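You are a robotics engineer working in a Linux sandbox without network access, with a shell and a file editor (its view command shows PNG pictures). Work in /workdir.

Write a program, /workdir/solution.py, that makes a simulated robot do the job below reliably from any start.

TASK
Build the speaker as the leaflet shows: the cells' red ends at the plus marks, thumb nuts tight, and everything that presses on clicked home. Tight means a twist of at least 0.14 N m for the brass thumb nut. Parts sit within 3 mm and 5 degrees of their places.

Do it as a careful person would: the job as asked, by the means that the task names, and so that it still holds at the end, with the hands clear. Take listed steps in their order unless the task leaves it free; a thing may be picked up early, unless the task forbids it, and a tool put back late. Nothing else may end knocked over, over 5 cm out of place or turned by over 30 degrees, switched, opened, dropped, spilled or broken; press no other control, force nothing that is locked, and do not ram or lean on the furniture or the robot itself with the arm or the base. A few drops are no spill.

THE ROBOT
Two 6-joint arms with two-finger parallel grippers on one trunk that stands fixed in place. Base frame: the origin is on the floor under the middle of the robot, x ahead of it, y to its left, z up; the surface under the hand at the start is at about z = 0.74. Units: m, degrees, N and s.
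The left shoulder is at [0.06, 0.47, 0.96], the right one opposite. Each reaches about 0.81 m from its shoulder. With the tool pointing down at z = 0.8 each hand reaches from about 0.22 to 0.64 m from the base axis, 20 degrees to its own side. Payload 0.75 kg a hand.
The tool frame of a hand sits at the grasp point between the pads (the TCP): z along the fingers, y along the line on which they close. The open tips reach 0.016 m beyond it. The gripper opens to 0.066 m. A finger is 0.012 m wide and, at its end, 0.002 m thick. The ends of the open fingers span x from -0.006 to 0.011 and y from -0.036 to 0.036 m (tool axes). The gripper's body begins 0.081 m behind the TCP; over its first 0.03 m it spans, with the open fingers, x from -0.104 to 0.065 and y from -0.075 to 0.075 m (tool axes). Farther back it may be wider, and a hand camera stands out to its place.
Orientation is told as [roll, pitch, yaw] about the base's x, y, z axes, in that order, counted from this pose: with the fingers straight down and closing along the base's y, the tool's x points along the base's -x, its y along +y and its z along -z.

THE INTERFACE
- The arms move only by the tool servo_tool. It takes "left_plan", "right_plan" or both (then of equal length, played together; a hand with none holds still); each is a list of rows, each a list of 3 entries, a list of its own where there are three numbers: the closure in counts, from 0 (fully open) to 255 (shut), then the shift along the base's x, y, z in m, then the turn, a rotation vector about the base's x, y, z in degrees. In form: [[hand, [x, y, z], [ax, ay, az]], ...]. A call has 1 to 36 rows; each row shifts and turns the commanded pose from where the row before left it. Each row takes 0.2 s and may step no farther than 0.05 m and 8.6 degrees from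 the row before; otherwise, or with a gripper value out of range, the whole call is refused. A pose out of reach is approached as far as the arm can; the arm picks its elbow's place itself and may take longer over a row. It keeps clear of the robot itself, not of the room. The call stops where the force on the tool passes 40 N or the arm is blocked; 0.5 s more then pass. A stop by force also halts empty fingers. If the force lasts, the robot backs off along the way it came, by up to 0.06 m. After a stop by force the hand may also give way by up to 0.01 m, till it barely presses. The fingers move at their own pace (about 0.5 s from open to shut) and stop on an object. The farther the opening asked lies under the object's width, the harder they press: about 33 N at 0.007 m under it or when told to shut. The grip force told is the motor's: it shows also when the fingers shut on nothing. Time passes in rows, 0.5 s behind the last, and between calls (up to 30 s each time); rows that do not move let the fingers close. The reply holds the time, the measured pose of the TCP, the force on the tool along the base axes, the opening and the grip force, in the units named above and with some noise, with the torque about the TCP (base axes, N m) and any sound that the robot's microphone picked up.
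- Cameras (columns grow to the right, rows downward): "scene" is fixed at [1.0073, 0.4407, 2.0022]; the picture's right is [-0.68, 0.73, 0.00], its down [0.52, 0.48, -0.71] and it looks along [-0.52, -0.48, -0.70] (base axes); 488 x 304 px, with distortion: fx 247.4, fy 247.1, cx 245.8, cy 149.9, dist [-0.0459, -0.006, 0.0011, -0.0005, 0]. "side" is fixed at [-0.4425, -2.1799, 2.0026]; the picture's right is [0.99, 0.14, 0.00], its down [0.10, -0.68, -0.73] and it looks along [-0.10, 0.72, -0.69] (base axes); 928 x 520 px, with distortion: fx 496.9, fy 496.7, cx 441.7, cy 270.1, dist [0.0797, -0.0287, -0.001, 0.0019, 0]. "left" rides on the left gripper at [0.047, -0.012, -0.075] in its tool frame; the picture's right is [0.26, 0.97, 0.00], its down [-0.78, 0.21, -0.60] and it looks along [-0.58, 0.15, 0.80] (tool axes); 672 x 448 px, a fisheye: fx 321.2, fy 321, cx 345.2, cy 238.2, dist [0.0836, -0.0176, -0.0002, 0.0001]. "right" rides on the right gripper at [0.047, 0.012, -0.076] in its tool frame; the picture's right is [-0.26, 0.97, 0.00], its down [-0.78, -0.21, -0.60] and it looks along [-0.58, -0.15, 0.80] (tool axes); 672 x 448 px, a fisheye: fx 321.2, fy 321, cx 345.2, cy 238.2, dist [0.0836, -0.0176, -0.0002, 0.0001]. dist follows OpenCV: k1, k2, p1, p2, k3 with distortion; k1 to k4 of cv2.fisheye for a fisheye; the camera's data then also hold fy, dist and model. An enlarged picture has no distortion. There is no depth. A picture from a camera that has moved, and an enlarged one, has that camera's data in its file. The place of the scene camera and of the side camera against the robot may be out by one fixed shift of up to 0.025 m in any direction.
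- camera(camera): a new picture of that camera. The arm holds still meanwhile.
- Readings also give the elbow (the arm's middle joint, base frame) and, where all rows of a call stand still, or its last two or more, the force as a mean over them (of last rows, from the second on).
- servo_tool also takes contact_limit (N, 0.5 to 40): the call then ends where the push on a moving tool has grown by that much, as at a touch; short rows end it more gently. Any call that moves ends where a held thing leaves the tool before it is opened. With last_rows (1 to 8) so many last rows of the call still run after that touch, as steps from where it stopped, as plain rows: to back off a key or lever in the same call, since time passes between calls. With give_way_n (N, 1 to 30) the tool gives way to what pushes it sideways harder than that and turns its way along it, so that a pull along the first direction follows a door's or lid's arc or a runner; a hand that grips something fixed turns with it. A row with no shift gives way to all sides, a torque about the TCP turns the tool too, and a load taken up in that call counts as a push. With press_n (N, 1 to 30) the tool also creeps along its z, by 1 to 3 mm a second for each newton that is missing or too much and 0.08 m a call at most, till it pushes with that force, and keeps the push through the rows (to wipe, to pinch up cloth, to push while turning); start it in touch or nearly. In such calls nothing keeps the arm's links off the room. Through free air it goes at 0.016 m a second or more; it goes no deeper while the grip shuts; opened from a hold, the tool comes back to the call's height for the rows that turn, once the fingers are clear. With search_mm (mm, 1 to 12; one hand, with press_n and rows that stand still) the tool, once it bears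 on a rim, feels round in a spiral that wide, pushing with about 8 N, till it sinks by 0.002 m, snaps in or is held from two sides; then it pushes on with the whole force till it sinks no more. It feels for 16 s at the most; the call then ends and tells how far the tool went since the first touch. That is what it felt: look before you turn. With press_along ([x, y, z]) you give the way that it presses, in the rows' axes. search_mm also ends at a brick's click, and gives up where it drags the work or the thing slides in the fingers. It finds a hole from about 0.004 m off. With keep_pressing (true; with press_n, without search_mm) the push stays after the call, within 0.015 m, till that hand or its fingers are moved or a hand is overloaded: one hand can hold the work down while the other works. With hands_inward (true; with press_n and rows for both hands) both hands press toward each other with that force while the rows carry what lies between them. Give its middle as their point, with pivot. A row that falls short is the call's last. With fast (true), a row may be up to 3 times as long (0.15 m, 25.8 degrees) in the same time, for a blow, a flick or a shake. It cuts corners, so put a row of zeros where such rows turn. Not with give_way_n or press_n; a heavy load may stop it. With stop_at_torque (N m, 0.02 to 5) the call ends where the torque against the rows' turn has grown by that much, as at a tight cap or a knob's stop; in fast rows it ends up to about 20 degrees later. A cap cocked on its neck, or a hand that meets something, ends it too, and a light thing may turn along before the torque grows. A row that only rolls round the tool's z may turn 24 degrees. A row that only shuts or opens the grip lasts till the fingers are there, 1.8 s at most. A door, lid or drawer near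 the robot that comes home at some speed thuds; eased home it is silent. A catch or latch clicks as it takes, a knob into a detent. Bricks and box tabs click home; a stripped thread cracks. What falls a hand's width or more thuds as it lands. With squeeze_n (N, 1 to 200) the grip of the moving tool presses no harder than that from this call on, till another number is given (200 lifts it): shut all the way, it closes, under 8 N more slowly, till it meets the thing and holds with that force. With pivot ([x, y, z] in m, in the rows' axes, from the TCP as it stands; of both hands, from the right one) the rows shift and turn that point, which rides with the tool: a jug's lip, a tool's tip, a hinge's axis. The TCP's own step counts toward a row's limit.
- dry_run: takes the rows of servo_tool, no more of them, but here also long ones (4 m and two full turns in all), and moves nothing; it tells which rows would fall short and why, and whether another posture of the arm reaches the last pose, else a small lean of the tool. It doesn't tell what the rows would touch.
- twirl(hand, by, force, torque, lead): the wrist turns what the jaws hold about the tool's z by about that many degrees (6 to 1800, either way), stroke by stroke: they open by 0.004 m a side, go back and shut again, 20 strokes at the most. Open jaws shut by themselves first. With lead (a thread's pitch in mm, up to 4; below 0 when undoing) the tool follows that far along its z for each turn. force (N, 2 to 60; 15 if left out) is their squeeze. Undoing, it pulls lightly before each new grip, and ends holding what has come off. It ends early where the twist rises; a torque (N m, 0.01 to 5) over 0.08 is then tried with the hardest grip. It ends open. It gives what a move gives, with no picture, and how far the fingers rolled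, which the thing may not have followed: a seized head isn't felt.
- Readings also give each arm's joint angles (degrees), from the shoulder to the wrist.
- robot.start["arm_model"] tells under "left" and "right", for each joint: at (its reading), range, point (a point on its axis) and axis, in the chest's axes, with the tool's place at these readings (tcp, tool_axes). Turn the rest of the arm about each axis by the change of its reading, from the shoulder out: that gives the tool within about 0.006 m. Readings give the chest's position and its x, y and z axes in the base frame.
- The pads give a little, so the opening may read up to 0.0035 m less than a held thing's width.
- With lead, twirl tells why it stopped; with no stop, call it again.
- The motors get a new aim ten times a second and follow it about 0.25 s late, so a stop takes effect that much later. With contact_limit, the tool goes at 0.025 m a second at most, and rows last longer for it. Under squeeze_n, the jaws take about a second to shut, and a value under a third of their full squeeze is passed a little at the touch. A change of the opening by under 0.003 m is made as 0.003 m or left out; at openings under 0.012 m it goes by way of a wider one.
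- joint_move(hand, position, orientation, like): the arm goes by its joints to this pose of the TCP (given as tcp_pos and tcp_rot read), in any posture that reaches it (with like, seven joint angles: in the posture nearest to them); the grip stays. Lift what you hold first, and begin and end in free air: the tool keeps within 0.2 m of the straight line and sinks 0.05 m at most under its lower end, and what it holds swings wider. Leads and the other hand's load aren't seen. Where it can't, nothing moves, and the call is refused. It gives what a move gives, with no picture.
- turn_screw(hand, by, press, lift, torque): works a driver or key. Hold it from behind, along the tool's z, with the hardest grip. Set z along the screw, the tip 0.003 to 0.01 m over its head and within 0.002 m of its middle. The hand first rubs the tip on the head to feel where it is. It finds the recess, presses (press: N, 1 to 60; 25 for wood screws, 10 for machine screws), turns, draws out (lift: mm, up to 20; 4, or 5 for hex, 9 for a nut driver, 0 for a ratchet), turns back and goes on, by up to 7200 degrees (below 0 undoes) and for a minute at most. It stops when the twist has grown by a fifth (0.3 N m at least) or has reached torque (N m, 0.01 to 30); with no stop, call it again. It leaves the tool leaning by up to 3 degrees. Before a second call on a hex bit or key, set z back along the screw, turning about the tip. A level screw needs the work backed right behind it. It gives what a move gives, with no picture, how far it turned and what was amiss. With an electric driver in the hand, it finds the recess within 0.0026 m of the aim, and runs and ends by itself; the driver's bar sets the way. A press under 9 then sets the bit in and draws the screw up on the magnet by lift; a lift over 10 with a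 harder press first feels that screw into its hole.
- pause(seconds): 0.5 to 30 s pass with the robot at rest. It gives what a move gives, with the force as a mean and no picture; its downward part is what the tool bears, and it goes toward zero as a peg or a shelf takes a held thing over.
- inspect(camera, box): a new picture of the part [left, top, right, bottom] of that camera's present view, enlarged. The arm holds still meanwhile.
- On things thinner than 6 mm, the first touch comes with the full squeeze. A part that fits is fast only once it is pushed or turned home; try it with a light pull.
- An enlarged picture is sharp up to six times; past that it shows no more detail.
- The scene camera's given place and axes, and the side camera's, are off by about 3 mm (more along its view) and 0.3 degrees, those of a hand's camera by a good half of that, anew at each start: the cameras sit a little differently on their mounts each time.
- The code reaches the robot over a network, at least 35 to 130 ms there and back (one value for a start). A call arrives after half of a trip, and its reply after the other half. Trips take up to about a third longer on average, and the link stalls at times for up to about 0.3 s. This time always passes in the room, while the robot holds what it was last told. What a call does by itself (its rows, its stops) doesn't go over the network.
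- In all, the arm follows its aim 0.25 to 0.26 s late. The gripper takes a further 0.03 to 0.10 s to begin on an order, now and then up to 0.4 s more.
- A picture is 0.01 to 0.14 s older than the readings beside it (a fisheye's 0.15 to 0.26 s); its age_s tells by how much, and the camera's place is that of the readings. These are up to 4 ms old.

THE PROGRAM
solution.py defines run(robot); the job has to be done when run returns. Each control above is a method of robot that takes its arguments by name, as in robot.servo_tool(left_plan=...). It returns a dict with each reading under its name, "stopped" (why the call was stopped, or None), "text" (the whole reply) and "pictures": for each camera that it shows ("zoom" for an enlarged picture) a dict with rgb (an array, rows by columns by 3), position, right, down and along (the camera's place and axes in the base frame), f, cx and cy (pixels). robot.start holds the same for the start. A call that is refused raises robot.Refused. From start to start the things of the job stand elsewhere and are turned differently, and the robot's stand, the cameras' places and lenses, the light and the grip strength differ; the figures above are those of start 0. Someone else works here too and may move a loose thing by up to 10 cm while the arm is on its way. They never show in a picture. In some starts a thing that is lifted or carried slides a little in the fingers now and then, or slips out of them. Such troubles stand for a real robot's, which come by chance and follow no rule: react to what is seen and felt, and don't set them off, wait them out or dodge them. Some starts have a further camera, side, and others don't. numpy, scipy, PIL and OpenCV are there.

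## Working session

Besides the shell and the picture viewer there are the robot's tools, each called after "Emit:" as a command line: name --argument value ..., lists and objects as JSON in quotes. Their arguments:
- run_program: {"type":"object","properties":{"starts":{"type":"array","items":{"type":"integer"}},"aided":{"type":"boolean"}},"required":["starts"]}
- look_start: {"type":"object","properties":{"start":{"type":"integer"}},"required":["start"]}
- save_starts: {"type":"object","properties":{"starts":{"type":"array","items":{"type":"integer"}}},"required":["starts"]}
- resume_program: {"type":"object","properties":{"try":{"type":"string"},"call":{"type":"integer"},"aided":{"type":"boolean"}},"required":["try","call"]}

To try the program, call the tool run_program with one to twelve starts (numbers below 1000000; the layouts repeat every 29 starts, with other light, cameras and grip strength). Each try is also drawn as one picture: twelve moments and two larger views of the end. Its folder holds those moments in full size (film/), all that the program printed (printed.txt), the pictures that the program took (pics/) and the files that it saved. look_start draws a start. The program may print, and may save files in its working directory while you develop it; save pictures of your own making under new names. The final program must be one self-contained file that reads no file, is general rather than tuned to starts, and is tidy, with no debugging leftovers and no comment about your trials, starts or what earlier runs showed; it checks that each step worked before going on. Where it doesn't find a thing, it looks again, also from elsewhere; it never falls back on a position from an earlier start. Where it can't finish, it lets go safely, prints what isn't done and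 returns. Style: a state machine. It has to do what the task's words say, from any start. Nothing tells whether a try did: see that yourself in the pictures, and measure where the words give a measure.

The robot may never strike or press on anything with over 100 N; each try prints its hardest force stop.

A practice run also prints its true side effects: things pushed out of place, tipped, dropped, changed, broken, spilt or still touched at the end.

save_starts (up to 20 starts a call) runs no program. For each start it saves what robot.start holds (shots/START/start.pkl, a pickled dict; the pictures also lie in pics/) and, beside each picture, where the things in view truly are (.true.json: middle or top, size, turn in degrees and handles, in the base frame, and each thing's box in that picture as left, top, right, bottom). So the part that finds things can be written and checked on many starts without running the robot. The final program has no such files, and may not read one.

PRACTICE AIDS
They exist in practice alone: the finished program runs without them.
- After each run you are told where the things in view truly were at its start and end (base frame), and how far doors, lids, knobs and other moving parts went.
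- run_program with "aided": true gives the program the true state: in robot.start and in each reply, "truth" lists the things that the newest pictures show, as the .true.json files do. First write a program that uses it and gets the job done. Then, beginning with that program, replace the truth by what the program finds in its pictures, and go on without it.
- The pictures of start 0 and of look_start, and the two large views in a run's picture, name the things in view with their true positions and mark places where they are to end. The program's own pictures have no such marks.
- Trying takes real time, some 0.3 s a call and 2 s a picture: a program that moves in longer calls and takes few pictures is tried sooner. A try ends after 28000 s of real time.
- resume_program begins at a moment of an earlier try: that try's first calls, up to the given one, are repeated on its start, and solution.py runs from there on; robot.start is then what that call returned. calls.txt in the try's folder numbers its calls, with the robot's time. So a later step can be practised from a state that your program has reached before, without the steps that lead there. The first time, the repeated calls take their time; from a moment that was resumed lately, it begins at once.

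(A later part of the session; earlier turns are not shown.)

```bash
cd /workdir && cat src/c_arm.py && cat dev/lg.sh && cat dev/harness.py
```

```text
# ---------------------------------------------------------------- arms

OPEN_WIDTH = 0.066
TRAVEL_Z = TABLE_Z + 0.135
PLAY = np.array([0.15, 0.66, 0.25, 0.15, 0.14, 0.06]) * DEG
STIFFNESS = np.array([65.0, 245, 290, 40, 75, 10])
TOUCH_FORCE = 8.0
TURNING_JOINTS = [0, 1, 3, 4, 5, 6]
BENDING_JOINTS = [1, 2, 4]
SOUNDS = ("snap", "click", "thud", "crack")


def tool_pose(point, heading, lean=0.0):
    """Fingers down, closing across the heading, and leaning so that they point along it."""
    return frame(about_z(heading) @ turn((0, -lean, 0)) @ TOOL_DOWN, point)


def heading_of(poses):
    return np.arctan2(-poses[..., 1, 0] - poses[..., 0, 1], poses[..., 1, 1] - poses[..., 0, 0])


def camera_pose(picture):
    axes = np.array([picture["right"], picture["down"], picture["along"]], float).T
    return frame(Rotation.from_matrix(axes).as_matrix(), picture["position"])


class Arm:
    """One arm. Poses are true ones: the joint readings plus the errors that its camera has shown them to have."""

    def __init__(self, robot, side):
        self.robot, self.side = robot, side
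        model, chest = robot.start["arm_model"][side], np.round(robot.start["chest position"], 3)
        self.model_angles = np.array(model["at"])[TURNING_JOINTS] * DEG
        self.axes = unit(np.array(model["axis"])[TURNING_JOINTS])
        self.pivots = np.array(model["point"])[TURNING_JOINTS] + chest
        self.model_tool = frame(Rotation.from_matrix(np.array(model["tool_axes"]).T).as_matrix(), model["tcp"] + chest)
        self.shoulder, elbow, wrist = self.pivots[BENDING_JOINTS]
        self.upper_arm, self.forearm = np.linalg.norm(elbow - self.shoulder), np.linalg.norm(wrist - elbow)
        self.hand_length = np.linalg.norm(self.model_tool[:3, 3] - wrist)
        self.errors = np.zeros(9)
        self.slack, self.excess = np.zeros(6), np.zeros(6)
        self.closure = 0
        self.heard = set()
        self.partner = self.load = self.grip = None
        self.roll_axis = -UP
        self.take(robot.start)

    def forward(self, angles):
        """The tool's pose at these joint angles, and how it turns and shifts with each."""
        link, axes, pivots = np.eye(4), [], []
        for axis, pivot, angle in zip(self.axes, self.pivots, angles - self.model_angles):
            axes.append(link[:3, :3] @ axis)
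            pivots.append(carry(link, pivot))
            rotation = turn(axis * angle)
            link = link @ frame(rotation, pivot - rotation @ pivot)
        pose, axes = link @ self.model_tool, np.array(axes)
        return pose, np.vstack([axes.T, np.cross(axes, pose[:3, 3] - np.array(pivots)).T])

    def solve(self, pose, angles=None):
        """Joint angles for a pose, elbow up."""
        if angles is None:
            bearing = self.bearing(self.wrist_of(pose))
            senses = np.sign(self.axes[:, 2])
            angles = np.array([senses[0] * bearing, 0.4, 1.4, 0.0, 1.3, senses[5] * wrap(heading_of(pose) - bearing)])
        for _ in range(40):
            reached, jacobian = self.forward(angles)
            step = np.linalg.solve(jacobian.T @ jacobian + 1e-6 * np.eye(6), jacobian.T @ gap(pose, reached))
            angles = angles + step * min(1.0, 0.3 / max(np.abs(step).max(), 1e-9))
            angles[2] = max(angles[2], 4 * DEG)
            if np.abs(step).max() < 1e-6:
                break
        return angles

    def amiss(self, angles, errors=None):
        """True minus read joint angles: an offset each, and a droop that grows with the tool's leverage."""
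        errors = self.errors if errors is None else errors
        droop = np.zeros(6)
        droop[BENDING_JOINTS] = -errors[6:] * self.forward(angles)[1][5, BENDING_JOINTS]
        return errors[:6] + droop

    def wrist_of(self, poses):
        return poses[..., :3, 3] - self.hand_length * poses[..., :3, 2]

    def bearing(self, points):
        return np.arctan2(points[..., 1] - self.shoulder[1], points[..., 0] - self.shoulder[0])

    def spare_reach(self, poses):
        return self.upper_arm + self.forearm - np.linalg.norm(self.wrist_of(poses) - self.shoulder, axis=-1)

    def strain(self, poses):
        """0 for easy poses, 1 and more for those that are too far, too near, or too straight or twisted at the wrist."""
        wrist = self.wrist_of(poses)
        out = wrist - self.shoulder
        distance, bearing = np.linalg.norm(out, axis=-1), self.bearing(wrist)
        cosine = (self.forearm ** 2 + distance ** 2 - self.upper_arm ** 2) / (2 * self.forearm * distance)
        slope = np.arcsin(out[..., 2] / distance) - np.arccos(np.clip(cosine, -1, 1))
        forearm = np.stack([np.cos(slope) * np.cos(bearing), np.cos(slope) * np.sin(bearing), np.sin(slope)], -1)
        bend = np.arccos(np.clip((forearm * poses[..., :3, 2]).sum(-1), -1, 1)) / DEG
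        twist = np.abs(wrap(heading_of(poses) - bearing)) / DEG
        terms = [(0.035 - self.spare_reach(poses)) / 0.027, (32 - bend) / 14, (bend - 100) / 18, (twist - 100) / 50,
                 (0.25 - np.hypot(out[..., 0], out[..., 1])) / 0.07]
        return np.maximum(np.max(terms, axis=0), 0)

    def take(self, reply):
        self.reply = reply
        rotation = Rotation.from_euler("xyz", reply[self.side + "_tcp_rot"], degrees=True).as_matrix()
        read = frame(rotation @ TOOL_DOWN, reply[self.side + "_tcp_pos"])
        angles = np.array(reply[self.side + "_joint angles"])[TURNING_JOINTS] * DEG
        pose, jacobian = self.forward(angles)
        weight = np.array([1, 1, 1, 400, 400, 400.0])
        self.joints = angles + np.linalg.solve(jacobian.T @ (jacobian * weight[:, None]) + np.eye(6),
                                               jacobian.T @ (weight * gap(read, pose)))
        self.opening = reply[self.side + "_opening"]
        self.lift = reply[self.side + "_force"][2]
        self.torque = -pose[:3, 2] @ reply[self.side + "_torque"]
        self.heard |= {sound for sound in SOUNDS if sound in reply["text"].lower()}

    @property
    def pose(self):
        return self.forward(self.joints + self.amiss(self.joints))[0]

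    def send(self, steps, rests, **options):
        """Plays these steps (turn, shift) and some still rows; tells whether nothing stopped them."""
        rows = [[self.closure, step[3:].tolist(), (step[:3] / DEG).tolist()] for step in [*steps, *np.zeros((rests, 6))]]
        for first in range(0, len(rows), 36):
            self.take(self.robot.servo_tool(**{self.side + "_plan": rows[first:first + 36]}, **options))
            self.partner.take(self.reply)
            if self.reply["stopped"]:
                self.roll_axis = self.forward(self.joints)[0][:3, 2]
                return False
        for step in steps:
            self.roll_axis = turn(step[:3]) @ self.roll_axis
        return True

    def steps_between(self, start, end, pace):
        """Steps from one set of joint angles to another, with the wrist going straight."""
        first, last = self.forward(start)[0], self.forward(end)[0]
        fewest = int(max(np.linalg.norm(last[:3, 3] - first[:3, 3]) / pace, np.abs(end - start)[3:].max() / (12 * DEG))) + 1
        for count in range(fewest, 4 * fewest + 30):
            poses = [first]
            for share in np.arange(1, count + 1) / count:
                rotation = self.forward(start + share * (end - start))[0][:3, :3]
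                wrist = (1 - share) * self.wrist_of(first) + share * self.wrist_of(last)
                poses.append(frame(rotation, wrist + self.hand_length * rotation[:, 2]))
            steps = np.array([gap(b, a) for a, b in zip(poses, poses[1:])])
            if np.linalg.norm(steps[:, :3], axis=1).max() < 8 * DEG and np.linalg.norm(steps[:, 3:], axis=1).max() < 0.045:
                return steps
        raise Trouble("no smooth way to a pose")

    def move(self, *goals, pace=0.035, rests=1, **options):
        """Moves through poses. Each joint is sent past its place by the play that its friction leaves."""
        before = self.joints
        start = aim = before + self.slack
        steps, place = [], before
        for goal in goals:
            wanted = self.solve(goal)
            wanted = wanted - self.amiss(wanted - self.amiss(wanted))
            way = np.clip((wanted - place) / (0.08 * DEG), -1, 1)
            steps += list(self.steps_between(aim, wanted + way * PLAY, pace))
            aim, place = wanted + way * PLAY, wanted
        free = self.send(steps, rests, **options)
        moved = (np.abs(self.joints - before) > 0.1 * DEG) & (np.abs(aim - start) > 0.1 * DEG)
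        self.slack = np.clip(aim - self.joints, -PLAY, PLAY) if free else np.zeros(6)
        self.slack += 0.6 * moved * free * (np.sign(way) * PLAY - self.slack)
        self.excess = (aim - self.joints - self.slack) * free
        return free

    def miss(self, goal):
        """How far the tool is from a pose, in m and in radians."""
        step = gap(goal, self.pose)
        return np.linalg.norm(step[3:]), np.linalg.norm(step[:3])

    def within_reach(self, pose):
        out = self.wrist_of(pose) - self.shoulder
        return shift(*-unit(out * (1, 1, 0)) * 1.1 * max(0.0, 0.012 - self.spare_reach(pose))) @ pose

    def travel(self, goal, rests=3):
        """Goes up, over and down to a pose."""
        here = self.pose
        way = []
        if np.linalg.norm((goal - here)[:2, 3]) > 0.03 or self.miss(goal)[1] > 12 * DEG:
            way = [self.within_reach(shift(z=TRAVEL_Z - pose[2, 3]) @ pose) for pose in (here, goal) if pose[2, 3] < TRAVEL_Z - 0.005]
        if goal[2, 3] < TRAVEL_Z - 0.005 and way:
            self.require(self.move(*way, rests=0), way[-1], 0.03)
            way = []
        self.require(self.move(*way, goal, rests=rests), goal, 0.03)
        if self.miss(goal)[0] > 0.012:
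            self.require(self.move(goal, rests=rests), goal, 0.012)

    def require(self, free, goal, tolerance):
        if not free:
            raise Trouble(f"the {self.side} arm was stopped: {self.reply['stopped']}")
        if self.miss(goal)[0] > tolerance:
            raise Trouble(f"the {self.side} arm falls short of a pose")

    def glide(self, goal, stride=0.004):
        """Goes straight down to a pose in short strides, each making good the error of the last, unless something
        holds it up. It tells how much of the way is left."""
        load, idle = np.zeros(6), 0
        for _ in range(int(abs(self.pose[2, 3] - goal[2, 3]) / stride) + 8):
            left = self.pose[2, 3] - goal[2, 3]
            if left < 0.5 * MM:
                break
            if not self.move(shift(z=left - stride if left > 1.3 * stride else 0.0) @ goal):
                return left
            idle = idle + 1 if left - (self.pose[2, 3] - goal[2, 3]) < 0.7 * MM else 0
            load = load * (idle > 0) + self.excess
            if self.lift > TOUCH_FORCE or idle == 3:
                self.slack += load
                break
        return self.pose[2, 3] - goal[2, 3]

    def settle(self, goal, tolerance, tries=5):
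        """Corrects the tool's place sideways till it is within the tolerance."""
        for _ in range(tries):
            step = gap(goal, self.pose)
            if np.hypot(*step[3:5]) < tolerance and np.linalg.norm(step[:3]) < 1.0 * DEG:
                return True
            level = min(self.pose[2, 3] - 0.3 * MM, goal[2, 3] + 1 * MM)
            self.require(self.move(shift(z=max(level - goal[2, 3], -2 * MM)) @ goal), goal, np.inf)
        return False

    def set_opening(self, width):
        self.closure = int(np.clip(round(255 * (1 - width / OPEN_WIDTH)), 0, 255))
        self.send([], 3)

    def bear_down(self, force, step=np.zeros(6), rests=2):
        """Sends the soft joints so far past their places that the tool pushes straight down with this force,
        as it makes a step (turn, shift). A force of 0 takes all load off."""
        jacobian = self.forward(self.joints)[1]
        lead = -force * jacobian[5] / STIFFNESS
        aim = self.joints + lead + np.clip(2 * lead, -PLAY, PLAY) + np.linalg.solve(jacobian, step)
        free = self.send(self.steps_between(self.joints + self.slack, aim, 0.006), rests)
        self.slack = (aim - self.joints) * free
        return free

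    def find_roll_axis(self):
        """Commands a whole pose anew, so that the axis of the commanded tool is known exactly."""
        pose = self.forward(self.joints + self.slack)[0]
        angles = Rotation.from_matrix(pose[:3, :3] @ TOOL_DOWN).as_euler("xyz", degrees=True)
        self.take(self.robot.joint_move(hand=self.side, position=pose[:3, 3].tolist(), orientation=angles.tolist(),
                                        like=list(self.reply[self.side + "_joint angles"])))
        self.roll_axis, self.slack = pose[:3, 2], np.zeros(6)

    @property
    def twist(self):
        """How far the last joint has turned the hand, counter-clockwise from above."""
        return np.sign(self.axes[5, 2]) * self.joints[5]

    def roll(self, angle, stride=23 * DEG, rests=0, **options):
        """Turns the last joint alone, clockwise from above; tells whether nothing stopped it."""
        count = int(abs(angle) / stride) + 1
        return self.send([np.r_[self.roll_axis * angle / count, 0, 0, 0]] * count, rests, **options)
#!/bin/bash
# lg.sh RUN FROM TO  : log between call numbers
awk -v a=$2 -v b=$3 '/^  [0-9]+ t/{c=$1} c>=a && c<=b' /workdir/runs/$1/log.txt | sed -E 's#(left|right) joints allow a turn about the tool.s z of: \[[^]]*\]( / )?##; s#stops so far: [0-9]+, the hardest at [0-9]+ N( / )?##; s/ servo / /; s/ +/ /g; s/\[ /[/g; s/ \]/]/g' | cut -c1-${4:-300}


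# ================= development harness (not part of the final program)
import pickle as _pk, io as _io, os as _os, time as _tm, traceback as _tb, base64 as _b64, zlib as _zl
np.set_printoptions(precision=2, suppress=True, linewidth=200)
_NAMED = {k: v for k, v in list(globals().items()) if isinstance(v, (Part, Shape))}
_NAMED.update({k + '.shape': v.shape for k, v in list(_NAMED.items()) if isinstance(v, Part)})
_IDS = {id(v): k for k, v in _NAMED.items()}
class _H: calls = 0; robot = None; job = None; log = None; views = []; truth = {}; stop = None; pics = 0; t0 = _tm.time(); time = 0
class _P(_pk.Pickler):
    def persistent_id(self, o):
        if o is _H.robot and o is not None: return 'robot'
        return _IDS.get(id(o))
    def reducer_override(self, o):
        if isinstance(o, type) and o.__name__ in ('Job', 'Arm', 'Eye', 'Bench', 'Item', 'Step', 'Sighting', 'Shape'): return (_pk.loads, (_pk.dumps(None),)) if 0 else NotImplemented
        return NotImplemented
def _flat(o, memo):
    if o is _H.robot and o is not None: return ('@', 'robot')
    if id(o) in _IDS: return ('@', _IDS[id(o)])
    if type(o).__name__ in ('Job', 'Arm', 'Eye', 'Bench', 'Item', 'Step', 'Sighting'):
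        if id(o) not in memo:
            memo[id(o)] = None
            memo[id(o)] = (type(o).__name__, {k: _flat({a: b for a, b in v.items() if a not in ('pictures', 'truth')} if k == 'reply' else v, memo) for k, v in o.__dict__.items()})
        return ('#', id(o))
    if isinstance(o, dict): return ('d', [(_flat(k, memo), _flat(v, memo)) for k, v in o.items()])
    if isinstance(o, (list, tuple, set)): return (type(o).__name__[0], [_flat(v, memo) for v in o])
    return ('v', o)
def _unflat(data, robot):
    root, memo = data
    objs = {k: globals()[n].__new__(globals()[n]) for k, (n, _) in memo.items()}
    def u(x):
        t, v = x
        if t == '@': return robot if v == 'robot' else _NAMED[v]
        if t == '#': return objs[v]
        if t == 'd': return {u(a): u(b) for a, b in v}
        if t in 'lts': return {'l': list, 't': tuple, 's': set}[t](u(a) for a in v)
        return v
    for k, (_, d) in memo.items(): objs[k].__dict__.update({a: u(b) for a, b in d.items()})
    return u(root)
def say(*a):
    if _H.log: print(*a, file=_H.log, flush=True)
def _pp(P): return '(%.1f %.1f %.1f | %.1f %.1f %.1f)' % (*(P[:3, 3] / MM), P[0, 2] / DEG, P[1, 2] / DEG, yaw_of(P) / DEG)
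class _Robot:
    def __init__(self, r): self._r = r; self.start = r.start; self.Refused = r.Refused
    def __getattr__(self, name):
        f = getattr(self._r, name)
        def call(**kw):
            try: r = f(**kw)
            finally: _H.calls += 1
            _H.time = r.get('time', _H.time)
            if 'truth' in r: _H.truth = r['truth']
            if name in ('inspect', 'camera'): _H.pics += 1; return r
            side = kw.get('hand') or ('left' if 'left_plan' in kw else 'right')
            rows = kw.get(side + '_plan') or []
            extra = ' / '.join(l for l in r['text'].split('\n') if not l.startswith(('time', 'left_', 'right_', 'chest', 'truth', 'stops so far')) and 'joints allow' not in l)[:600]
            say('  %d t%.0f %s %s n%d d%s %s-> p%s F%s T%s o%.1f g%.0f %s' % (_H.calls, _H.time, name[:5], side[0], len(rows), np.round(np.sum([x[1] for x in rows], 0) / MM, 1) if rows else '',
                {k: v for k, v in kw.items() if 'plan' not in k and k != 'hand'} or '', np.round(np.array(r[side + '_tcp_pos']) / MM, 1), np.array(r[side + '_force']), np.array(r[side + '_torque']), r[side + '_opening'] / MM, r[side + '_grasp_force'], extra))
            return r
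        return call
_look0 = Eye.look
def _look(self, points):
    v = _look0(self, points); v.rec = dict(n=len(_H.views), call=_H.calls, state=_H.job.state, side=self.arm.side, camera=v.camera, f=v.focal, c=v.centre, opening=self.arm.opening, tool=self.arm.pose, joints=self.arm.joints.copy(), fits=[], truth=_H.truth,
        jpg=cv2.imencode('.jpg', v.rgb[:, :, ::-1], [cv2.IMWRITE_JPEG_QUALITY, 95, cv2.IMWRITE_JPEG_SAMPLING_FACTOR, cv2.IMWRITE_JPEG_SAMPLING_FACTOR_444])[1])
    _H.views.append(v.rec); say(' view', v.rec['n'], self.arm.side, 'call', _H.calls, _pp(self.arm.pose)); return v
Eye.look = _look
def _rec(view, shape, seen, guess=None, tag='', others=()):
    if not hasattr(view, 'rec'): return
    names = lambda things: [(_IDS[id(s)], p) for s, p in things if id(s) in _IDS]
    view.rec['fits'].append(dict(shape=_IDS.get(id(shape)), pose=seen.pose.copy(), score=seen.score, guess=guess, others=names([*view.covers, *others])))
    say('   %s %s s%.2f' % (tag, shape.name, seen.score), *(['a%.2f sh%.2f t%.2f' % (seen.agreement, seen.shown, seen.tone)] if isinstance(seen, Sighting) else []), _pp(seen.pose), '' if guess is None else 'd' + str(gap(seen.pose, guess) / np.repeat([DEG, MM], 3)))
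_pin0, _dis0, _spot0 = pinpoint, discover, spot_parts
def pinpoint(view, shape, guess, spread, others=(), *a, **k):
    s = _pin0(view, shape, guess, spread, others, *a, **k); _rec(view, shape, s, guess, 'pin', others); return s
def discover(view, shape, *a, **k):
    f = _dis0(view, shape, *a, **k)
    for s in f[:2]: _rec(view, shape, s, None, 'dis')
    return f
def spot_parts(view, part, *a, **k):
    f = _spot0(view, part, *a, **k)
    for s in f: _rec(view, part.shape, s, None, 'spot')
    return f
_cal0 = Eye.calibrate
def _cal(self):
    r = _cal0(self); say('   cal', self.arm.side, self.arm.errors / DEG, self.mount_turn / DEG, 'mount', (self.mount - self.given_mount)[:3, 3] / MM, [_pp(p) for p in r.values()][-2:]); return r
Eye.calibrate = _cal
_adv0 = Job.advance
def _adv(self):
    st = self.state; k = self.bench.steps.index(self.step) if self.step else -1
    memo = {}; _pk.dump((_flat(self, memo), memo), open('snap_%04d_%s.pkl' % (_H.calls, st), 'wb'))
    say('STATE', st, 'call', _H.calls, 'step', k, self.step and self.step.part.name, self.arm.side, 't%.0f real%.0f' % (_H.time, _tm.time() - _H.t0))
    if _H.stop and _H.stop(self): self.state = 'finish'; return
    _adv0(self)
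    if st in ('take_stock', 'search', 'survey'):
        say(' shell', _pp(self.bench.shell) if self.bench.shell is not None else None, 'edge', self.bench.table_edge, 'trays', [_pp(p) for p in self.bench.trays.values()])
        for i in self.bench.stock: say('  stock', i.part.name, '%.2f' % i.score, _pp(i.pose))
    if st == 'choose' and self.state == 'pick': say(' plan', self.arm.side, 'lean %.0f' % (np.arccos(min(1, -self.arm.grip[2, 2])) / DEG), 'spot', None if self.spot is None else _pp(self.spot))
Job.advance = _adv
_print0 = print
def print(*a, **k):
    if 'file' not in k: say('!!', *a)
    _print0(*a, **k)
RESUME = None
def run(robot):
    _H.log = open('log.txt', 'w'); _H.robot = robot = _Robot(robot)
    try:
        if RESUME:
            _H.calls = RESUME[0]; _H.job = job = _unflat(_pk.loads(_zl.decompress(_b64.b64decode(RESUME[1]))), robot)
            if 'patch_job' in globals(): patch_job(job)
        else: _H.job = job = Job(robot)
        job.run()
    except Exception: print(_tb.format_exc()[-900:])
    finally: _pk.dump(_H.views, open('views.pkl', 'wb')); print('calls', _H.calls, 'pics', _H.pics, 'sim %.0f real %.0f' % (_H.time, _tm.time() - _H.t0))
```

```bash
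cd /workdir && grep -n "STATE\|^==\|snap\|stopped" runs/029_start1/log.txt | head -80; tail -70 runs/029_start1/log.txt | cut -c1-220
```

```text
1:STATE prepare call 0 step -1 None left t0 real0
8:STATE survey call 6 step -1 None left t8 real8
95:STATE take_stock call 39 step -1 None right t61 real78
172:STATE shift_shell call 56 step -1 None left t97 real158
195:STATE shift_shell call 76 step -1 None right t130 real192
196:STATE settle_in call 76 step -1 None right t130 real193
235:STATE choose call 94 step -1 None left t159 real225
237:STATE pick call 94 step 0 cell left t159 real225
253:STATE place call 108 step 0 cell left t178 real243
263:STATE insert call 113 step 0 cell left t184 real252
275:STATE press call 122 step 0 cell left t193 real263
278:  124 t196 servo l n4 d[-2.8  3.7 -9.6] -> p[403.9   2.7 767.8] F[ 4.2 -4.2 12.2] T[-0.01 -0.02 -0.01] o17.1 g34 heard: snap
283:STATE check call 127 step 0 cell left t202 real273
288:STATE choose call 128 step 0 cell left t202 real275
290:STATE pick call 128 step 1 cell left t202 real275
308:STATE place call 144 step 1 cell left t222 real291
318:STATE insert call 149 step 1 cell left t228 real302
331:STATE press call 159 step 1 cell left t239 real316
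336:  162 t244 servo l n4 d[-2.4  3.4 -9.3] -> p[369.1   5.2 765.7] F[ 2.6 -4.9 14.6] T[-0.25 -0.17  0.01] o17.1 g33 heard: snap
341:STATE check call 165 step 1 cell left t249 real327
346:STATE choose call 166 step 1 cell left t249 real329
348:STATE pick call 166 step 2 amplifier board left t249 real329
369:STATE place call 185 step 2 amplifier board left t273 real354
380:STATE insert call 191 step 2 amplifier board left t281 real367
394:STATE press call 202 step 2 amplifier board left t292 real381
410:STATE check call 211 step 2 amplifier board left t308 real408
415:STATE push call 212 step 2 amplifier board left t308 real409
428:  222 t321 servo l n4 d[-2.   2.9 -6.4] -> p[404.1   5.3 799.1] F[ 6.  -8.5  0.8] T[0.15 0.22 0.03] o9.9 g1 stopped in row 4 (left hand): the force on the tool passed its limit at 40 N (the readings are from after the stop); the commanded pose is now the measured one
433:STATE check call 226 step 2 amplifier board left t328 real439
438:STATE push call 227 step 2 amplifier board left t328 real440
454:  239 t343 servo l n3 d[-1.6  2.  -4.7] -> p[402.8   5.8 798.8] F[ 5.8 -8.7  2. ] T[0.2  0.13 0.04] o9.9 g0 stopped in row 3 (left hand): the force on the tool passed its limit at 40 N (the readings are from after the stop); the commanded pose is now the measured one
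459:STATE check call 243 step 2 amplifier board left t349 real473
464:STATE push call 244 step 2 amplifier board left t349 real474
465:STATE choose call 244 step 2 amplifier board left t349 real474
   left 0.2
  206 t298 servo l n4 d[-2.2  2.5 -6.5] -> p[403.3   5.3 788.5] F[-3.2  5.6 22.1] T[-0.34 -0.4  -0.17] o15.0 g33 
   left 0.3
  207 t299 servo l n4 d[-2.2  2.7 -6.4] -> p[403.4   5.4 788.4] F[ 0.1 -0.3 26. ] T[-0.04  0.18 -0.07] o15.0 g33 
   left 0.2
  208 t300 servo l n4 d[-2.2  2.7 -6.5] -> p[403.5   5.5 788.2] F[-2.5  2.9 31.3] T[-0.29 -0.17 -0.12] o15.0 g34 
   left -0.0
  209 t304 servo l n12 d[ 16.5 -17.9  48.4] -> p[402.6   5.4 788.3] F[-5.8  9.2 -0.5] T[-0.26  0.   -0.01] o15.0 g32 
  210 t306 servo l n3 d[0. 0. 0.] -> p[402.8   5.2 788.3] F[ 3.7 -6.2  0.1] T[ 0.21  0.05 -0.02] o24.9 g0 
  211 t308 servo l n9 d[29.   0.7 39.2] -> p[434.6   5.  832. ] F[-12.   17.3   0.7] T[-0.14 -0.22 -0.03] o24.9 g0 
STATE check call 211 step 2 amplifier board left t308 real408
 view 45 left call 212 (431.5 -3.6 834.2 | 9.7 1.5 19.1)
   pin shell s0.89 a0.89 sh1.63 t0.90 (383.1 -2.7 739.3 | -0.2 -0.1 -91.8) d[-0.04  0.07 -0.03 -0.25 -0.88 -0.07]
   pin amplifier board s0.84 a0.84 sh1.91 t1.00 (383.0 -3.2 770.2 | -0.3 -0.2 -91.2) d[ 0.07 -0.18  0.62 -0.01 -0.43  0.33]
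   off seat [ 0.07 -0.18  0.62 -0.01 -0.43  0.33]
STATE push call 212 step 2 amplifier board left t308 real409
  213 t310 servo l n3 d[0. 0. 0.] -> p[434.6   5.2 831.7] F[-12.4  17.4   0.3] T[-0.27 -0.04 -0.07] o9.9 g0 
  214 t311 servo l n4 d[-32.   -3.3 -15.5] -> p[403.1   5.2 802.6] F[ 12.2 -18.3   0.3] T[0.23 0.04 0.02] o9.9 g0 
  215 t312 servo l n2 d[  0.6   4.  -16.4] -> p[403.3   5.2 800.7] F[ 3.6 -4.6  2.3] T[0.25 0.07 0.03] o9.9 g1 
  216 t313 servo l n2 d[-0.2 -1.4 -2.5] -> p[403.3   4.9 800.5] F[-1.7  5.3  2.7] T[0.28 0.03 0.02] o9.9 g1 
  217 t314 servo l n2 d[-0.5  0.  -3. ] -> p[403.6   5.1 799. ] F[-9.9 16.1  6. ] T[-0.12 -0.15 -0.07] o9.9 g0 
  218 t315 servo l n2 d[-1.2  0.7 -5. ] -> p[404.    4.9 798.9] F[ 1.3 -3.5 14.4] T[0.37 0.23 0.06] o10.5 g2 
  219 t317 servo l n6 d[ -6.6   8.5 -16.1] -> p[404.1   5.4 799. ] F[-1.1  1.8 17.5] T[-0.11 -0.16 -0.06] o10.2 g1 
   left 10.6
  220 t319 servo l n4 d[-3.2  4.2 -9.6] -> p[404.1   5.6 799. ] F[  8.2 -10.9  24.9] T[0.28 0.09 0.  ] o9.9 g0 
   left 10.6
  221 t320 servo l n4 d[-2.8  3.4 -8. ] -> p[404.3   5.8 799. ] F[ 10.6 -14.5  31.6] T[ 0.34  0.12 -0.02] o9.9 g0 
   left 10.7
  222 t321 servo l n4 d[-2.   2.9 -6.4] -> p[404.1   5.3 799.1] F[ 6.  -8.5  0.8] T[0.15 0.22 0.03] o9.9 g1 stopped in row 4 (left hand): the force on the tool passed its limit at 40 N (the readings are from after the st
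  223 t322 servo l n3 d[0. 0. 0.] -> p[404.1   5.3 799.1] F[ 5.  -6.7  1.3] T[0.15 0.21 0.03] o9.9 g0 
  224 t323 servo l n1 d[ 1.1 -2.2 15.9] -> p[403.1   6.4 800.9] F[  6.4 -10.5  -5.9] T[-0.17 -0.16 -0.02] o9.9 g1 
  225 t326 servo l n3 d[0. 0. 0.] -> p[403.1   6.2 801. ] F[ 4.5 -6.2  0.6] T[0.24 0.06 0.03] o27.9 g0 
  226 t328 servo l n8 d[28.6  2.9 31.3] -> p[433.1   5.1 850.3] F[-12.7  16.3  -0.7] T[-0.15 -0.21  0.05] o27.9 g0 
STATE check call 226 step 2 amplifier board left t328 real439
 view 46 left call 227 (429.8 -3.1 852.7 | 9.0 -1.0 -11.0)
   pin shell s0.85 a0.85 sh1.93 t1.00 (382.7 -2.8 739.5 | -0.0 -0.1 -91.8) d[-0.01  0.11  0.   -0.37 -0.13  0.18]
   pin amplifier board s0.86 a0.86 sh1.91 t1.00 (382.3 -2.2 770.4 | -0.2 -0.1 -91.8) d[ 0.02 -0.19 -0.01 -0.4   0.66  0.37]
   off seat [ 0.02 -0.19 -0.01 -0.4   0.66  0.37]
STATE push call 227 step 2 amplifier board left t328 real440
  228 t329 servo l n3 d[0. 0. 0.] -> p[433.    5.4 849.9] F[-13.   16.1   0.2] T[-0.23 -0.04 -0.01] o9.9 g0 
  229 t331 servo l n4 d[-30.8  -2.7 -31.4] -> p[402.1   5.8 803. ] F[ 12.3 -18.2  -3.7] T[0.15 0.21 0.07] o9.9 g0 
  230 t332 servo l n2 d[  0.7   3.1 -15.7] -> p[403.4   5.8 803.7] F[-6.4  8.8  2.5] T[ 0.25  0.06 -0.03] o9.9 g0 
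  231 t333 servo l n2 d[-2.5 -0.9 -3.6] -> p[405.1   5.1 803.1] F[0.1 0.  4.2] T[0.19 0.09 0.03] o9.9 g0 
  232 t334 servo l n2 d[-1.6 -0.5 -1.2] -> p[404.6   5.2 802. ] F[-2.5  4.3  2.3] T[-0.14 -0.04 -0.06] o9.9 g1 
  233 t335 servo l n2 d[-1.9  0.5 -3.2] -> p[402.5   6.4 799.1] F[-7.8 12.   3.1] T[-0.23 -0.06  0.04] o9.9 g0 
  234 t336 servo l n2 d[ 0.4  0.6 -4.8] -> p[403.    5.4 798.9] F[ 0.7 -0.6  9.4] T[0.11 0.22 0.04] o9.9 g1 
  235 t338 servo l n6 d[ -6.4   8.8 -17.3] -> p[403.3   5.7 798.9] F[  8.9 -11.   18.2] T[ 0.28  0.07 -0.01] o9.9 g1 
   left 10.4
  236 t339 servo l n4 d[-2.9  3.9 -9.7] -> p[403.2   6.3 798.8] F[-1.7  4.6 23. ] T[-0.14 -0.09 -0.03] o9.9 g1 
   left 10.4
  237 t340 servo l n4 d[-2.8  3.7 -8. ] -> p[403.3   6.5 798.8] F[-4.   7.6 26.8] T[-0.14 -0.2  -0.06] o9.9 g0 
   left 10.4
  238 t342 servo l n4 d[-2.1  2.8 -6.3] -> p[403.4   6.5 798.8] F[  8.2 -11.   35.6] T[0.32 0.11 0.06] o9.9 g0 
   left 10.4
  239 t343 servo l n3 d[-1.6  2.  -4.7] -> p[402.8   5.8 798.8] F[ 5.8 -8.7  2. ] T[0.2  0.13 0.04] o9.9 g0 stopped in row 3 (left hand): the force on the tool passed its limit at 40 N (the readings are from after the st
  240 t344 servo l n3 d[0. 0. 0.] -> p[402.8   5.8 798.8] F[ 5.6 -8.5  1. ] T[0.19 0.12 0.04] o9.9 g1 
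  241 t345 servo l n1 d[ 1.1 -2.2 15.9] -> p[401.7   6.5 801.5] F[ 0.   0.2 -5.8] T[-0.17 -0.14 -0.01] o9.9 g1 
  242 t347 servo l n3 d[0. 0. 0.] -> p[401.7   6.4 801.7] F[ 5.  -6.3  1.2] T[ 0.19  0.   -0.01] o27.9 g0 
  243 t349 servo l n8 d[28.5  2.6 31.9] -> p[433.3   6.2 849.4] F[-13.2  17.1  -0.4] T[-0.12 -0.16  0.  ] o27.9 g0 
STATE check call 243 step 2 amplifier board left t349 real473
 view 47 left call 244 (430.3 -2.2 851.6 | 8.4 -0.2 -1.4)
   pin shell s0.86 a0.86 sh1.94 t1.00 (382.9 -2.6 739.4 | -0.0 -0.1 -91.8) d[-0.02  0.02 -0.    0.21  0.16 -0.09]
   pin amplifier board s0.85 a0.85 sh1.93 t1.00 (382.8 -1.9 770.3 | -0.3 -0.1 -92.1) d[ 0.   -0.28 -0.31 -0.14  0.8   0.34]
   off seat [ 0.   -0.28 -0.31 -0.14  0.8   0.34]
STATE push call 244 step 2 amplifier board left t349 real474
STATE choose call 244 step 2 amplifier board left t349 real474
  245 t354 servo l n19 d[-87.6 433.1 150.3] -> p[ 349.8  436.6 1004.4] F[ 8.3 -0.5  0.5] T[ 0.07 -0.16  0.01] o27.9 g0 
  246 t355 servo l n4 d[ -2.8   2.8 -18.5] -> p[345.1 439.6 991.3] F[1.1 0.2 4.3] T[-0.06  0.22  0.02] o27.9 g0 
!! Not done: amplifier board, front panel, thumb nut, thumb nut, thumb nut, thumb nut, driver, driver, grille, grille, tweeter, tweeter, volume knob, green cap, white cap, orange cap
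!! calls 246 pics 48 sim 355 real 478
```

```bash
cd /workdir && sed -n 346,412p runs/029_start1/log.txt | cut -c1-220; for r in runs/029_*; do echo $r; grep -n "heard" $r/log.txt | cut -c1-170; done
```

```text
STATE choose call 166 step 1 cell left t249 real329
 plan left lean 6 spot None
STATE pick call 166 step 2 amplifier board left t249 real329
  167 t250 servo l n3 d[0. 0. 0.] -> p[365.7  -3.7 805.6] F[ 1.  -1.6 -4.7] T[-0.2  -0.07  0.  ] o27.0 g0 
  168 t254 servo l n13 d[ 99.8 357.4  65.7] -> p[469.6 349.  882.4] F[11.9 -3.4 -2.3] T[ 0.15  0.17 -0.05] o27.0 g0 
  169 t255 servo l n5 d[ -5.4   2.6 -68.6] -> p[465.  349.5 825. ] F[ 0.9 -0.7  5.1] T[ 0.12  0.21 -0.08] o27.0 g0 
 view 42 left call 170 (466.7 343.6 825.0 | 4.8 -3.3 -28.3)
   pin amplifier board s0.85 a0.85 sh1.95 t1.00 (429.7 377.3 756.3 | 0.2 -0.4 -130.4) d[-0.22 -0.06 -0.31 -2.27  1.14  0.9 ]
  171 t257 servo l n4 d[-21.4  21.  -11.7] -> p[439.3 369.  805.1] F[10.8 -3.2 -4.2] T[ 0.09  0.21 -0.07] o27.0 g0 
  172 t258 servo l n2 d[ 1.2  2.  -7.1] -> p[440.  371.2 805. ] F[-7.7  1.3  2.1] T[ 0.05 -0.16  0.  ] o27.0 g0 
  173 t259 servo l n2 d[ 0.3 -1.8 -0.3] -> p[440.7 371.8 804.6] F[-7.6  2.4  1.1] T[-0.11 -0.2   0.07] o27.0 g0 
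  174 t260 servo l n2 d[-1.1 -0.6  1. ] -> p[441.  371.7 804.8] F[-1.1  0.2  0.2] T[ 0.04  0.09 -0.04] o27.0 g0 
  175 t261 servo l n2 d[ 0.9 -1.   2.3] -> p[442.5 370.  804.8] F[ 6.  -1.2 -1.9] T[ 0.1   0.2  -0.03] o27.0 g0 
  176 t262 servo l n2 d[-1.3  2.   0.9] -> p[441.  370.6 804.5] F[ 5.3 -1.5 -3.3] T[ 0.   -0.15 -0.02] o27.0 g0 
  177 t263 servo l n2 d[ -2.2  -0.3 -12.8] -> p[441.2 371.1 799.8] F[1.6 0.4 4.8] T[-0.03  0.2   0.05] o27.0 g0 
  178 t264 servo l n2 d[ 2.3 -0.7 -4.7] -> p[440.2 371.4 792.8] F[-4.4  1.9  3.5] T[-0.01  0.24  0.  ] o27.0 g0 
  179 t265 servo l n2 d[-2.4  0.1 -7.9] -> p[441.2 370.8 786.9] F[0.9 0.2 4.6] T[-0.03  0.23  0.03] o27.0 g0 
  180 t266 servo l n2 d[-0.1  1.2 -6. ] -> p[441.4 370.1 781.2] F[ 2.  -0.1  4. ] T[ 0.11  0.19 -0.07] o27.0 g0 
  181 t267 servo l n2 d[-0.4  1.  -3.5] -> p[440.4 372.  776.4] F[ 1.6 -0.5  4.1] T[ 0.1   0.23 -0.07] o27.0 g0 
  182 t268 servo l n2 d[ 2.2 -2.8  0.5] -> p[440.8 372.  776. ] F[-7.9  3.3  4.9] T[-0.05 -0.17  0.03] o27.0 g0 
  183 t269 servo l n2 d[ 0.1 -1.3 -0.2] -> p[440.8 371.9 775.9] F[-6.   2.8  3.5] T[-0.07 -0.2  -0.04] o27.0 g0 
  184 t271 servo l n3 d[0. 0. 0.] -> p[440.8 370.7 776.1] F[-2.8  2.3  4.2] T[-0.07  0.06  0.02] o15.0 g33 
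  185 t273 servo l n6 d[ 3.3  0.8 56.1] -> p[438.3 369.7 819.6] F[-0.5 -0.9 -6.5] T[-0.09 -0.22  0.07] o15.0 g33 
STATE place call 185 step 2 amplifier board left t273 real354
  186 t276 servo l n13 d[ -13.  -360.4   42.4] -> p[431.7  10.8 865. ] F[-12.7  16.4  -1.6] T[-0.13  0.04 -0.02] o14.7 g33 
  187 t277 servo l n5 d[  1.7  -3.  -48.4] -> p[434.8   6.  821.9] F[ 2.5 -4.3  1.4] T[0.2  0.09 0.01] o14.7 g33 
 view 43 left call 188 (431.6 -2.6 823.9 | 6.3 0.6 11.5)
   pin amplifier board s0.83 a0.83 sh1.65 t0.89 (414.5 -1.9 804.3 | 3.1 0.8 -91.9) d[-1.37  3.52 -0.67  0.76 -0.01  0.7 ]
   pin shell s0.92 a0.92 sh1.11 t1.00 (383.1 -2.5 739.6 | -0.2 -0.1 -91.8) d[-0.21  0.13 -0.03  0.3  -0.96  0.53]
  189 t279 servo l n3 d[-32.3  -4.2  63.3] -> p[398.7   3.3 868.2] F[ 12.1 -21.2  -0.9] T[0.1  0.14 0.03] o14.7 g33 
  190 t281 servo l n6 d[  3.3   5.2 -74.8] -> p[403.    7.8 813. ] F[ 1.5 -2.   3.6] T[ 0.19  0.12 -0.01] o14.7 g33 
 view 44 left call 191 (399.5 -0.6 815.0 | 10.0 1.0 13.0)
   pin amplifier board s0.86 a0.86 sh1.64 t0.89 (383.8 0.0 794.5 | -0.8 0.4 -91.5) d[-0.09 -0.11  0.05  0.02 -0.02  0.07]
   pin shell s0.85 a0.85 sh0.63 t1.00 (383.3 -1.8 739.4 | -0.2 -0.2 -91.8) d[ 0.07 -0.04  0.03  0.28  0.69 -0.18]
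STATE insert call 191 step 2 amplifier board left t281 real367
  192 t282 servo l n2 d[ -2.4  -4.5 -11.6] -> p[401.    8.2 797.2] F[-9.9 14.9  1.6] T[-0.03 -0.13  0.  ] o14.7 g33 
  193 t283 servo l n2 d[ 2.2 -2.5  0.8] -> p[402.7   4.9 796.8] F[-7.3 10.2  2.7] T[0.03 0.09 0.08] o14.7 g33 
  194 t284 servo l n2 d[ 2.2 -1.1 11.5] -> p[404.3   1.8 803.5] F[ 2.4 -4.5  0.4] T[0.18 0.11 0.02] o14.7 g33 
  195 t285 servo l n2 d[-2.   4.  -2.2] -> p[401.6   6.  797.3] F[  8.7 -14.1  -1.4] T[ 0.24  0.03 -0.01] o14.7 g33 
  196 t286 servo l n2 d[ 0.9 -1.3 -1.2] -> p[402.1   6.2 797.4] F[-2.2  1.9 -1.5] T[0.19 0.1  0.02] o14.7 g33 
  197 t287 servo l n2 d[-0.4 -0.7 -0.1] -> p[402.4   6.  797.5] F[-5.2  8.2 -1.3] T[ 0.04 -0.02  0.05] o14.7 g33 
   above [ 0.11  0.12 -0.   -0.07  0.47 -2.4 ]
  198 t288 servo l n2 d[ -2.    3.2 -14.8] -> p[402.4   5.6 792. ] F[-5.8 10.6  1.7] T[-0.18 -0.14 -0.01] o14.7 g33 
  199 t289 servo l n2 d[ 0.2  0.6 -4.3] -> p[402.9   5.1 789.7] F[ 1.9 -3.2  2.7] T[0.23 0.06 0.  ] o14.7 g32 
  200 t290 servo l n2 d[-0.6  0.3 -2.9] -> p[402.9   5.  788.6] F[ 1.  -1.1  4.9] T[0.2  0.3  0.06] o14.7 g33 
  201 t291 servo l n2 d[ 0.1 -0.3 -1.9] -> p[403.    5.  788.5] F[-7.5 12.2  7.4] T[-0.23  0.13  0.  ] o14.7 g33 
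  202 t292 servo l n2 d[-0.6  1.3 -3.5] -> p[403.1   5.  788.5] F[ 2.7 -5.6 12.7] T[ 0.16  0.46 -0.03] o14.7 g33 
   left 0.2 miss [ 0.   -0.44 -0.28  0.74 -0.54  0.24]
STATE press call 202 step 2 amplifier board left t292 real381
  203 t293 servo l n3 d[-2.2  1.5 -1.3] -> p[403.    5.  788.5] F[-1.1  2.2  9.1] T[-0.38 -0.19 -0.09] o14.7 g33 
   left 0.2
  204 t295 servo l n4 d[-2.3  2.4 -6.6] -> p[403.1   5.1 788.5] F[ 6.1 -8.6 14.6] T[ 0.21  0.2  -0.02] o14.7 g33 
   left 0.2
  205 t296 servo l n4 d[-2.2  2.6 -6.5] -> p[403.2   5.2 788.5] F[ 0.1 -0.6 19. ] T[ 0.1  -0.06 -0.04] o14.7 g33 
   left 0.2
  206 t298 servo l n4 d[-2.2  2.5 -6.5] -> p[403.3   5.3 788.5] F[-3.2  5.6 22.1] T[-0.34 -0.4  -0.17] o15.0 g33 
   left 0.3
  207 t299 servo l n4 d[-2.2  2.7 -6.4] -> p[403.4   5.4 788.4] F[ 0.1 -0.3 26. ] T[-0.04  0.18 -0.07] o15.0 g33 
   left 0.2
  208 t300 servo l n4 d[-2.2  2.7 -6.5] -> p[403.5   5.5 788.2] F[-2.5  2.9 31.3] T[-0.29 -0.17 -0.12] o15.0 g34 
   left -0.0
  209 t304 servo l n12 d[ 16.5 -17.9  48.4] -> p[402.6   5.4 788.3] F[-5.8  9.2 -0.5] T[-0.26  0.   -0.01] o15.0 g32 
  210 t306 servo l n3 d[0. 0. 0.] -> p[402.8   5.2 788.3] F[ 3.7 -6.2  0.1] T[ 0.21  0.05 -0.02] o24.9 g0 
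  211 t308 servo l n9 d[29.   0.7 39.2] -> p[434.6   5.  832. ] F[-12.   17.3   0.7] T[-0.14 -0.22 -0.03] o24.9 g0 
STATE check call 211 step 2 amplifier board left t308 real408
 view 45 left call 212 (431.5 -3.6 834.2 | 9.7 1.5 19.1)
   pin shell s0.89 a0.89 sh1.63 t0.90 (383.1 -2.7 739.3 | -0.2 -0.1 -91.8) d[-0.04  0.07 -0.03 -0.25 -0.88 -0.07]
runs/029_start0
374:  199 t299 servo l n4 d[-2.1  3.6 -9.3] -> p[398.3 -72.4 779.7] F[ 2.  -4.   8.8] T[-0.11  0.02  0.  ] o17.0 g33 heard: snap
431:  237 t345 servo l n4 d[ -2.1   4.1 -10.7] -> p[361.6 -72.7 770.7] F[-0.4 -3.3  9.6] T[-0.3  -0.24 -0.01] o17.0 g33 heard: snap
runs/029_start1
278:  124 t196 servo l n4 d[-2.8  3.7 -9.6] -> p[403.9   2.7 767.8] F[ 4.2 -4.2 12.2] T[-0.01 -0.02 -0.01] o17.1 g34 heard: snap
336:  162 t244 servo l n4 d[-2.4  3.4 -9.3] -> p[369.1   5.2 765.7] F[ 2.6 -4.9 14.6] T[-0.25 -0.17  0.01] o17.1 g33 heard: snap
runs/029_start11
277:  126 t196 servo l n5 d[ -2.    6.9 -10.4] -> p[346.2 -84.9 768. ] F[-4.4  8.1  6.7] T[-0.09  0.07  0.06] o17.2 g33 heard: snap
335:  165 t242 servo l n4 d[ -2.    4.2 -10.3] -> p[312.4 -83.4 767.7] F[-2.6  5.4 11.9] T[-0.3  -0.01  0.14] o17.2 g33 heard: snap
runs/029_start13
281:  122 t197 servo l n4 d[-1.7  3.9 -8.5] -> p[398.8 -45.1 773.3] F[ 4.4 -7.   8.3] T[ 0.14  0.15 -0.04] o17.0 g34 head pan, tilt: [-13.9, 51.8] / heard: snap
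344:  166 t248 servo l n4 d[ 0.   4.5 -4.1] -> p[364.  -43.6 775.5] F[-4.   4.1  7.4] T[0.16 0.17 0.05] o17.0 g33 head pan, tilt: [-13.9, 51.8] / heard: snap
runs/029_start16
272:  129 t201 servo l n4 d[-0.4  6.2 -8. ] -> p[305.4 -31.7 770. ] F[ 0.5 -2.1 12.2] T[ 0.24  0.11 -0.02] o17.0 g33 heard: snap
325:  165 t242 servo l n2 d[-1.2  0.4 -4.1] -> p[270.1 -29.8 771.5] F[ 0.6  0.3 12.5] T[ 0.28  0.23 -0.06] o17.0 g33 heard: snap
runs/029_start2
282:  128 t200 servo l n4 d[-2.   3.7 -9. ] -> p[299.3 -50.1 773. ] F[  6.3 -13.5  11.1] T[ 0.37  0.09 -0.04] o17.0 g33 heard: snap
357:  177 t254 servo l n4 d[-1.1  3.6 -9.9] -> p[264.8 -52.5 770.6] F[ 2.9 -8.6 22.3] T[ 0.14 -0.13  0.06] o17.0 g33 heard: snap
runs/029_start22
278:  124 t198 servo l n2 d[-0.2  0.5 -3. ] -> p[347.7  -5.3 772.4] F[-0.1  1.6 10.2] T[0.27 0.26 0.02] o17.3 g33 heard: snap
334:  162 t242 servo l n2 d[ 0.9 -0.8  1.2] -> p[313.5  -5.9 773.5] F[ 0.7 -2.2  7.9] T[0.31 0.22 0.07] o17.3 g33 heard: snap
runs/029_start25
277:  124 t197 servo l n4 d[-1.7  3.5 -9.5] -> p[308.  -60.  770.8] F[ 0.1 -0.2 14.2] T[-0.19 -0.07  0.07] o17.0 g33 heard: snap
330:  158 t239 servo l n4 d[-1.2  3.8 -8.3] -> p[272.7 -60.4 769.5] F[-2.6  6.  12.5] T[-0.26 -0.11  0.02] o17.0 g33 heard: snap
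runs/029_start3
277:  125 t195 servo l n4 d[ -2.3   3.5 -10.1] -> p[342.2  -9.8 768.3] F[ 2.4 -3.6 14.8] T[0.27 0.04 0.  ] o17.1 g33 heard: snap
333:  161 t238 servo l n4 d[-1.6  2.9 -8.2] -> p[307.   -5.3 767.1] F[ 5.2 -7.3 18.3] T[0.16 0.26 0.09] o17.1 g33 heard: snap
runs/029_start5
282:  129 t202 servo l n5 d[ -2.4   5.1 -12.5] -> p[ 350.2 -119.6  768.5] F[-4.2  5.6 15. ] T[-0.41 -0.13  0.11] o17.1 g33 heard: snap
343:  170 t249 servo l n4 d[ -2.1   4.3 -10.2] -> p[ 316.5 -124.   768.8] F[ 2.2 -7.8  9.9] T[ 0.06 -0.02 -0.04] o17.1 g33 heard: snap
runs/029_start6
319:  153 t236 servo l n4 d[-3.7  3.9 -8.4] -> p[446.6 -62.5 775.5] F[-5.8  4.6  9.7] T[-0.38 -0.04  0.13] o17.3 g34 heard: snap
383:  199 t289 servo l n4 d[-2.4  3.6 -9.4] -> p[410.2 -65.2 775.6] F[ 5.3 -7.9 11.2] T[ 0.27  0.14 -0.04] o17.3 g33 heard: snap
runs/029_start8
373:  205 t294 servo l n4 d[-2.5  3.4 -9.2] -> p[428.5  25.9 766.7] F[-1.8  1.2 11.8] T[-0.04 -0.06  0.08] o17.2 g32 heard: snap
426:  237 t333 servo l n4 d[-1.8  2.9 -6.1] -> p[395.8  23.8 767.3] F[  8.  -11.    9.3] T[ 0.1   0.1  -0.04] o17.2 g33 heard: snap
```

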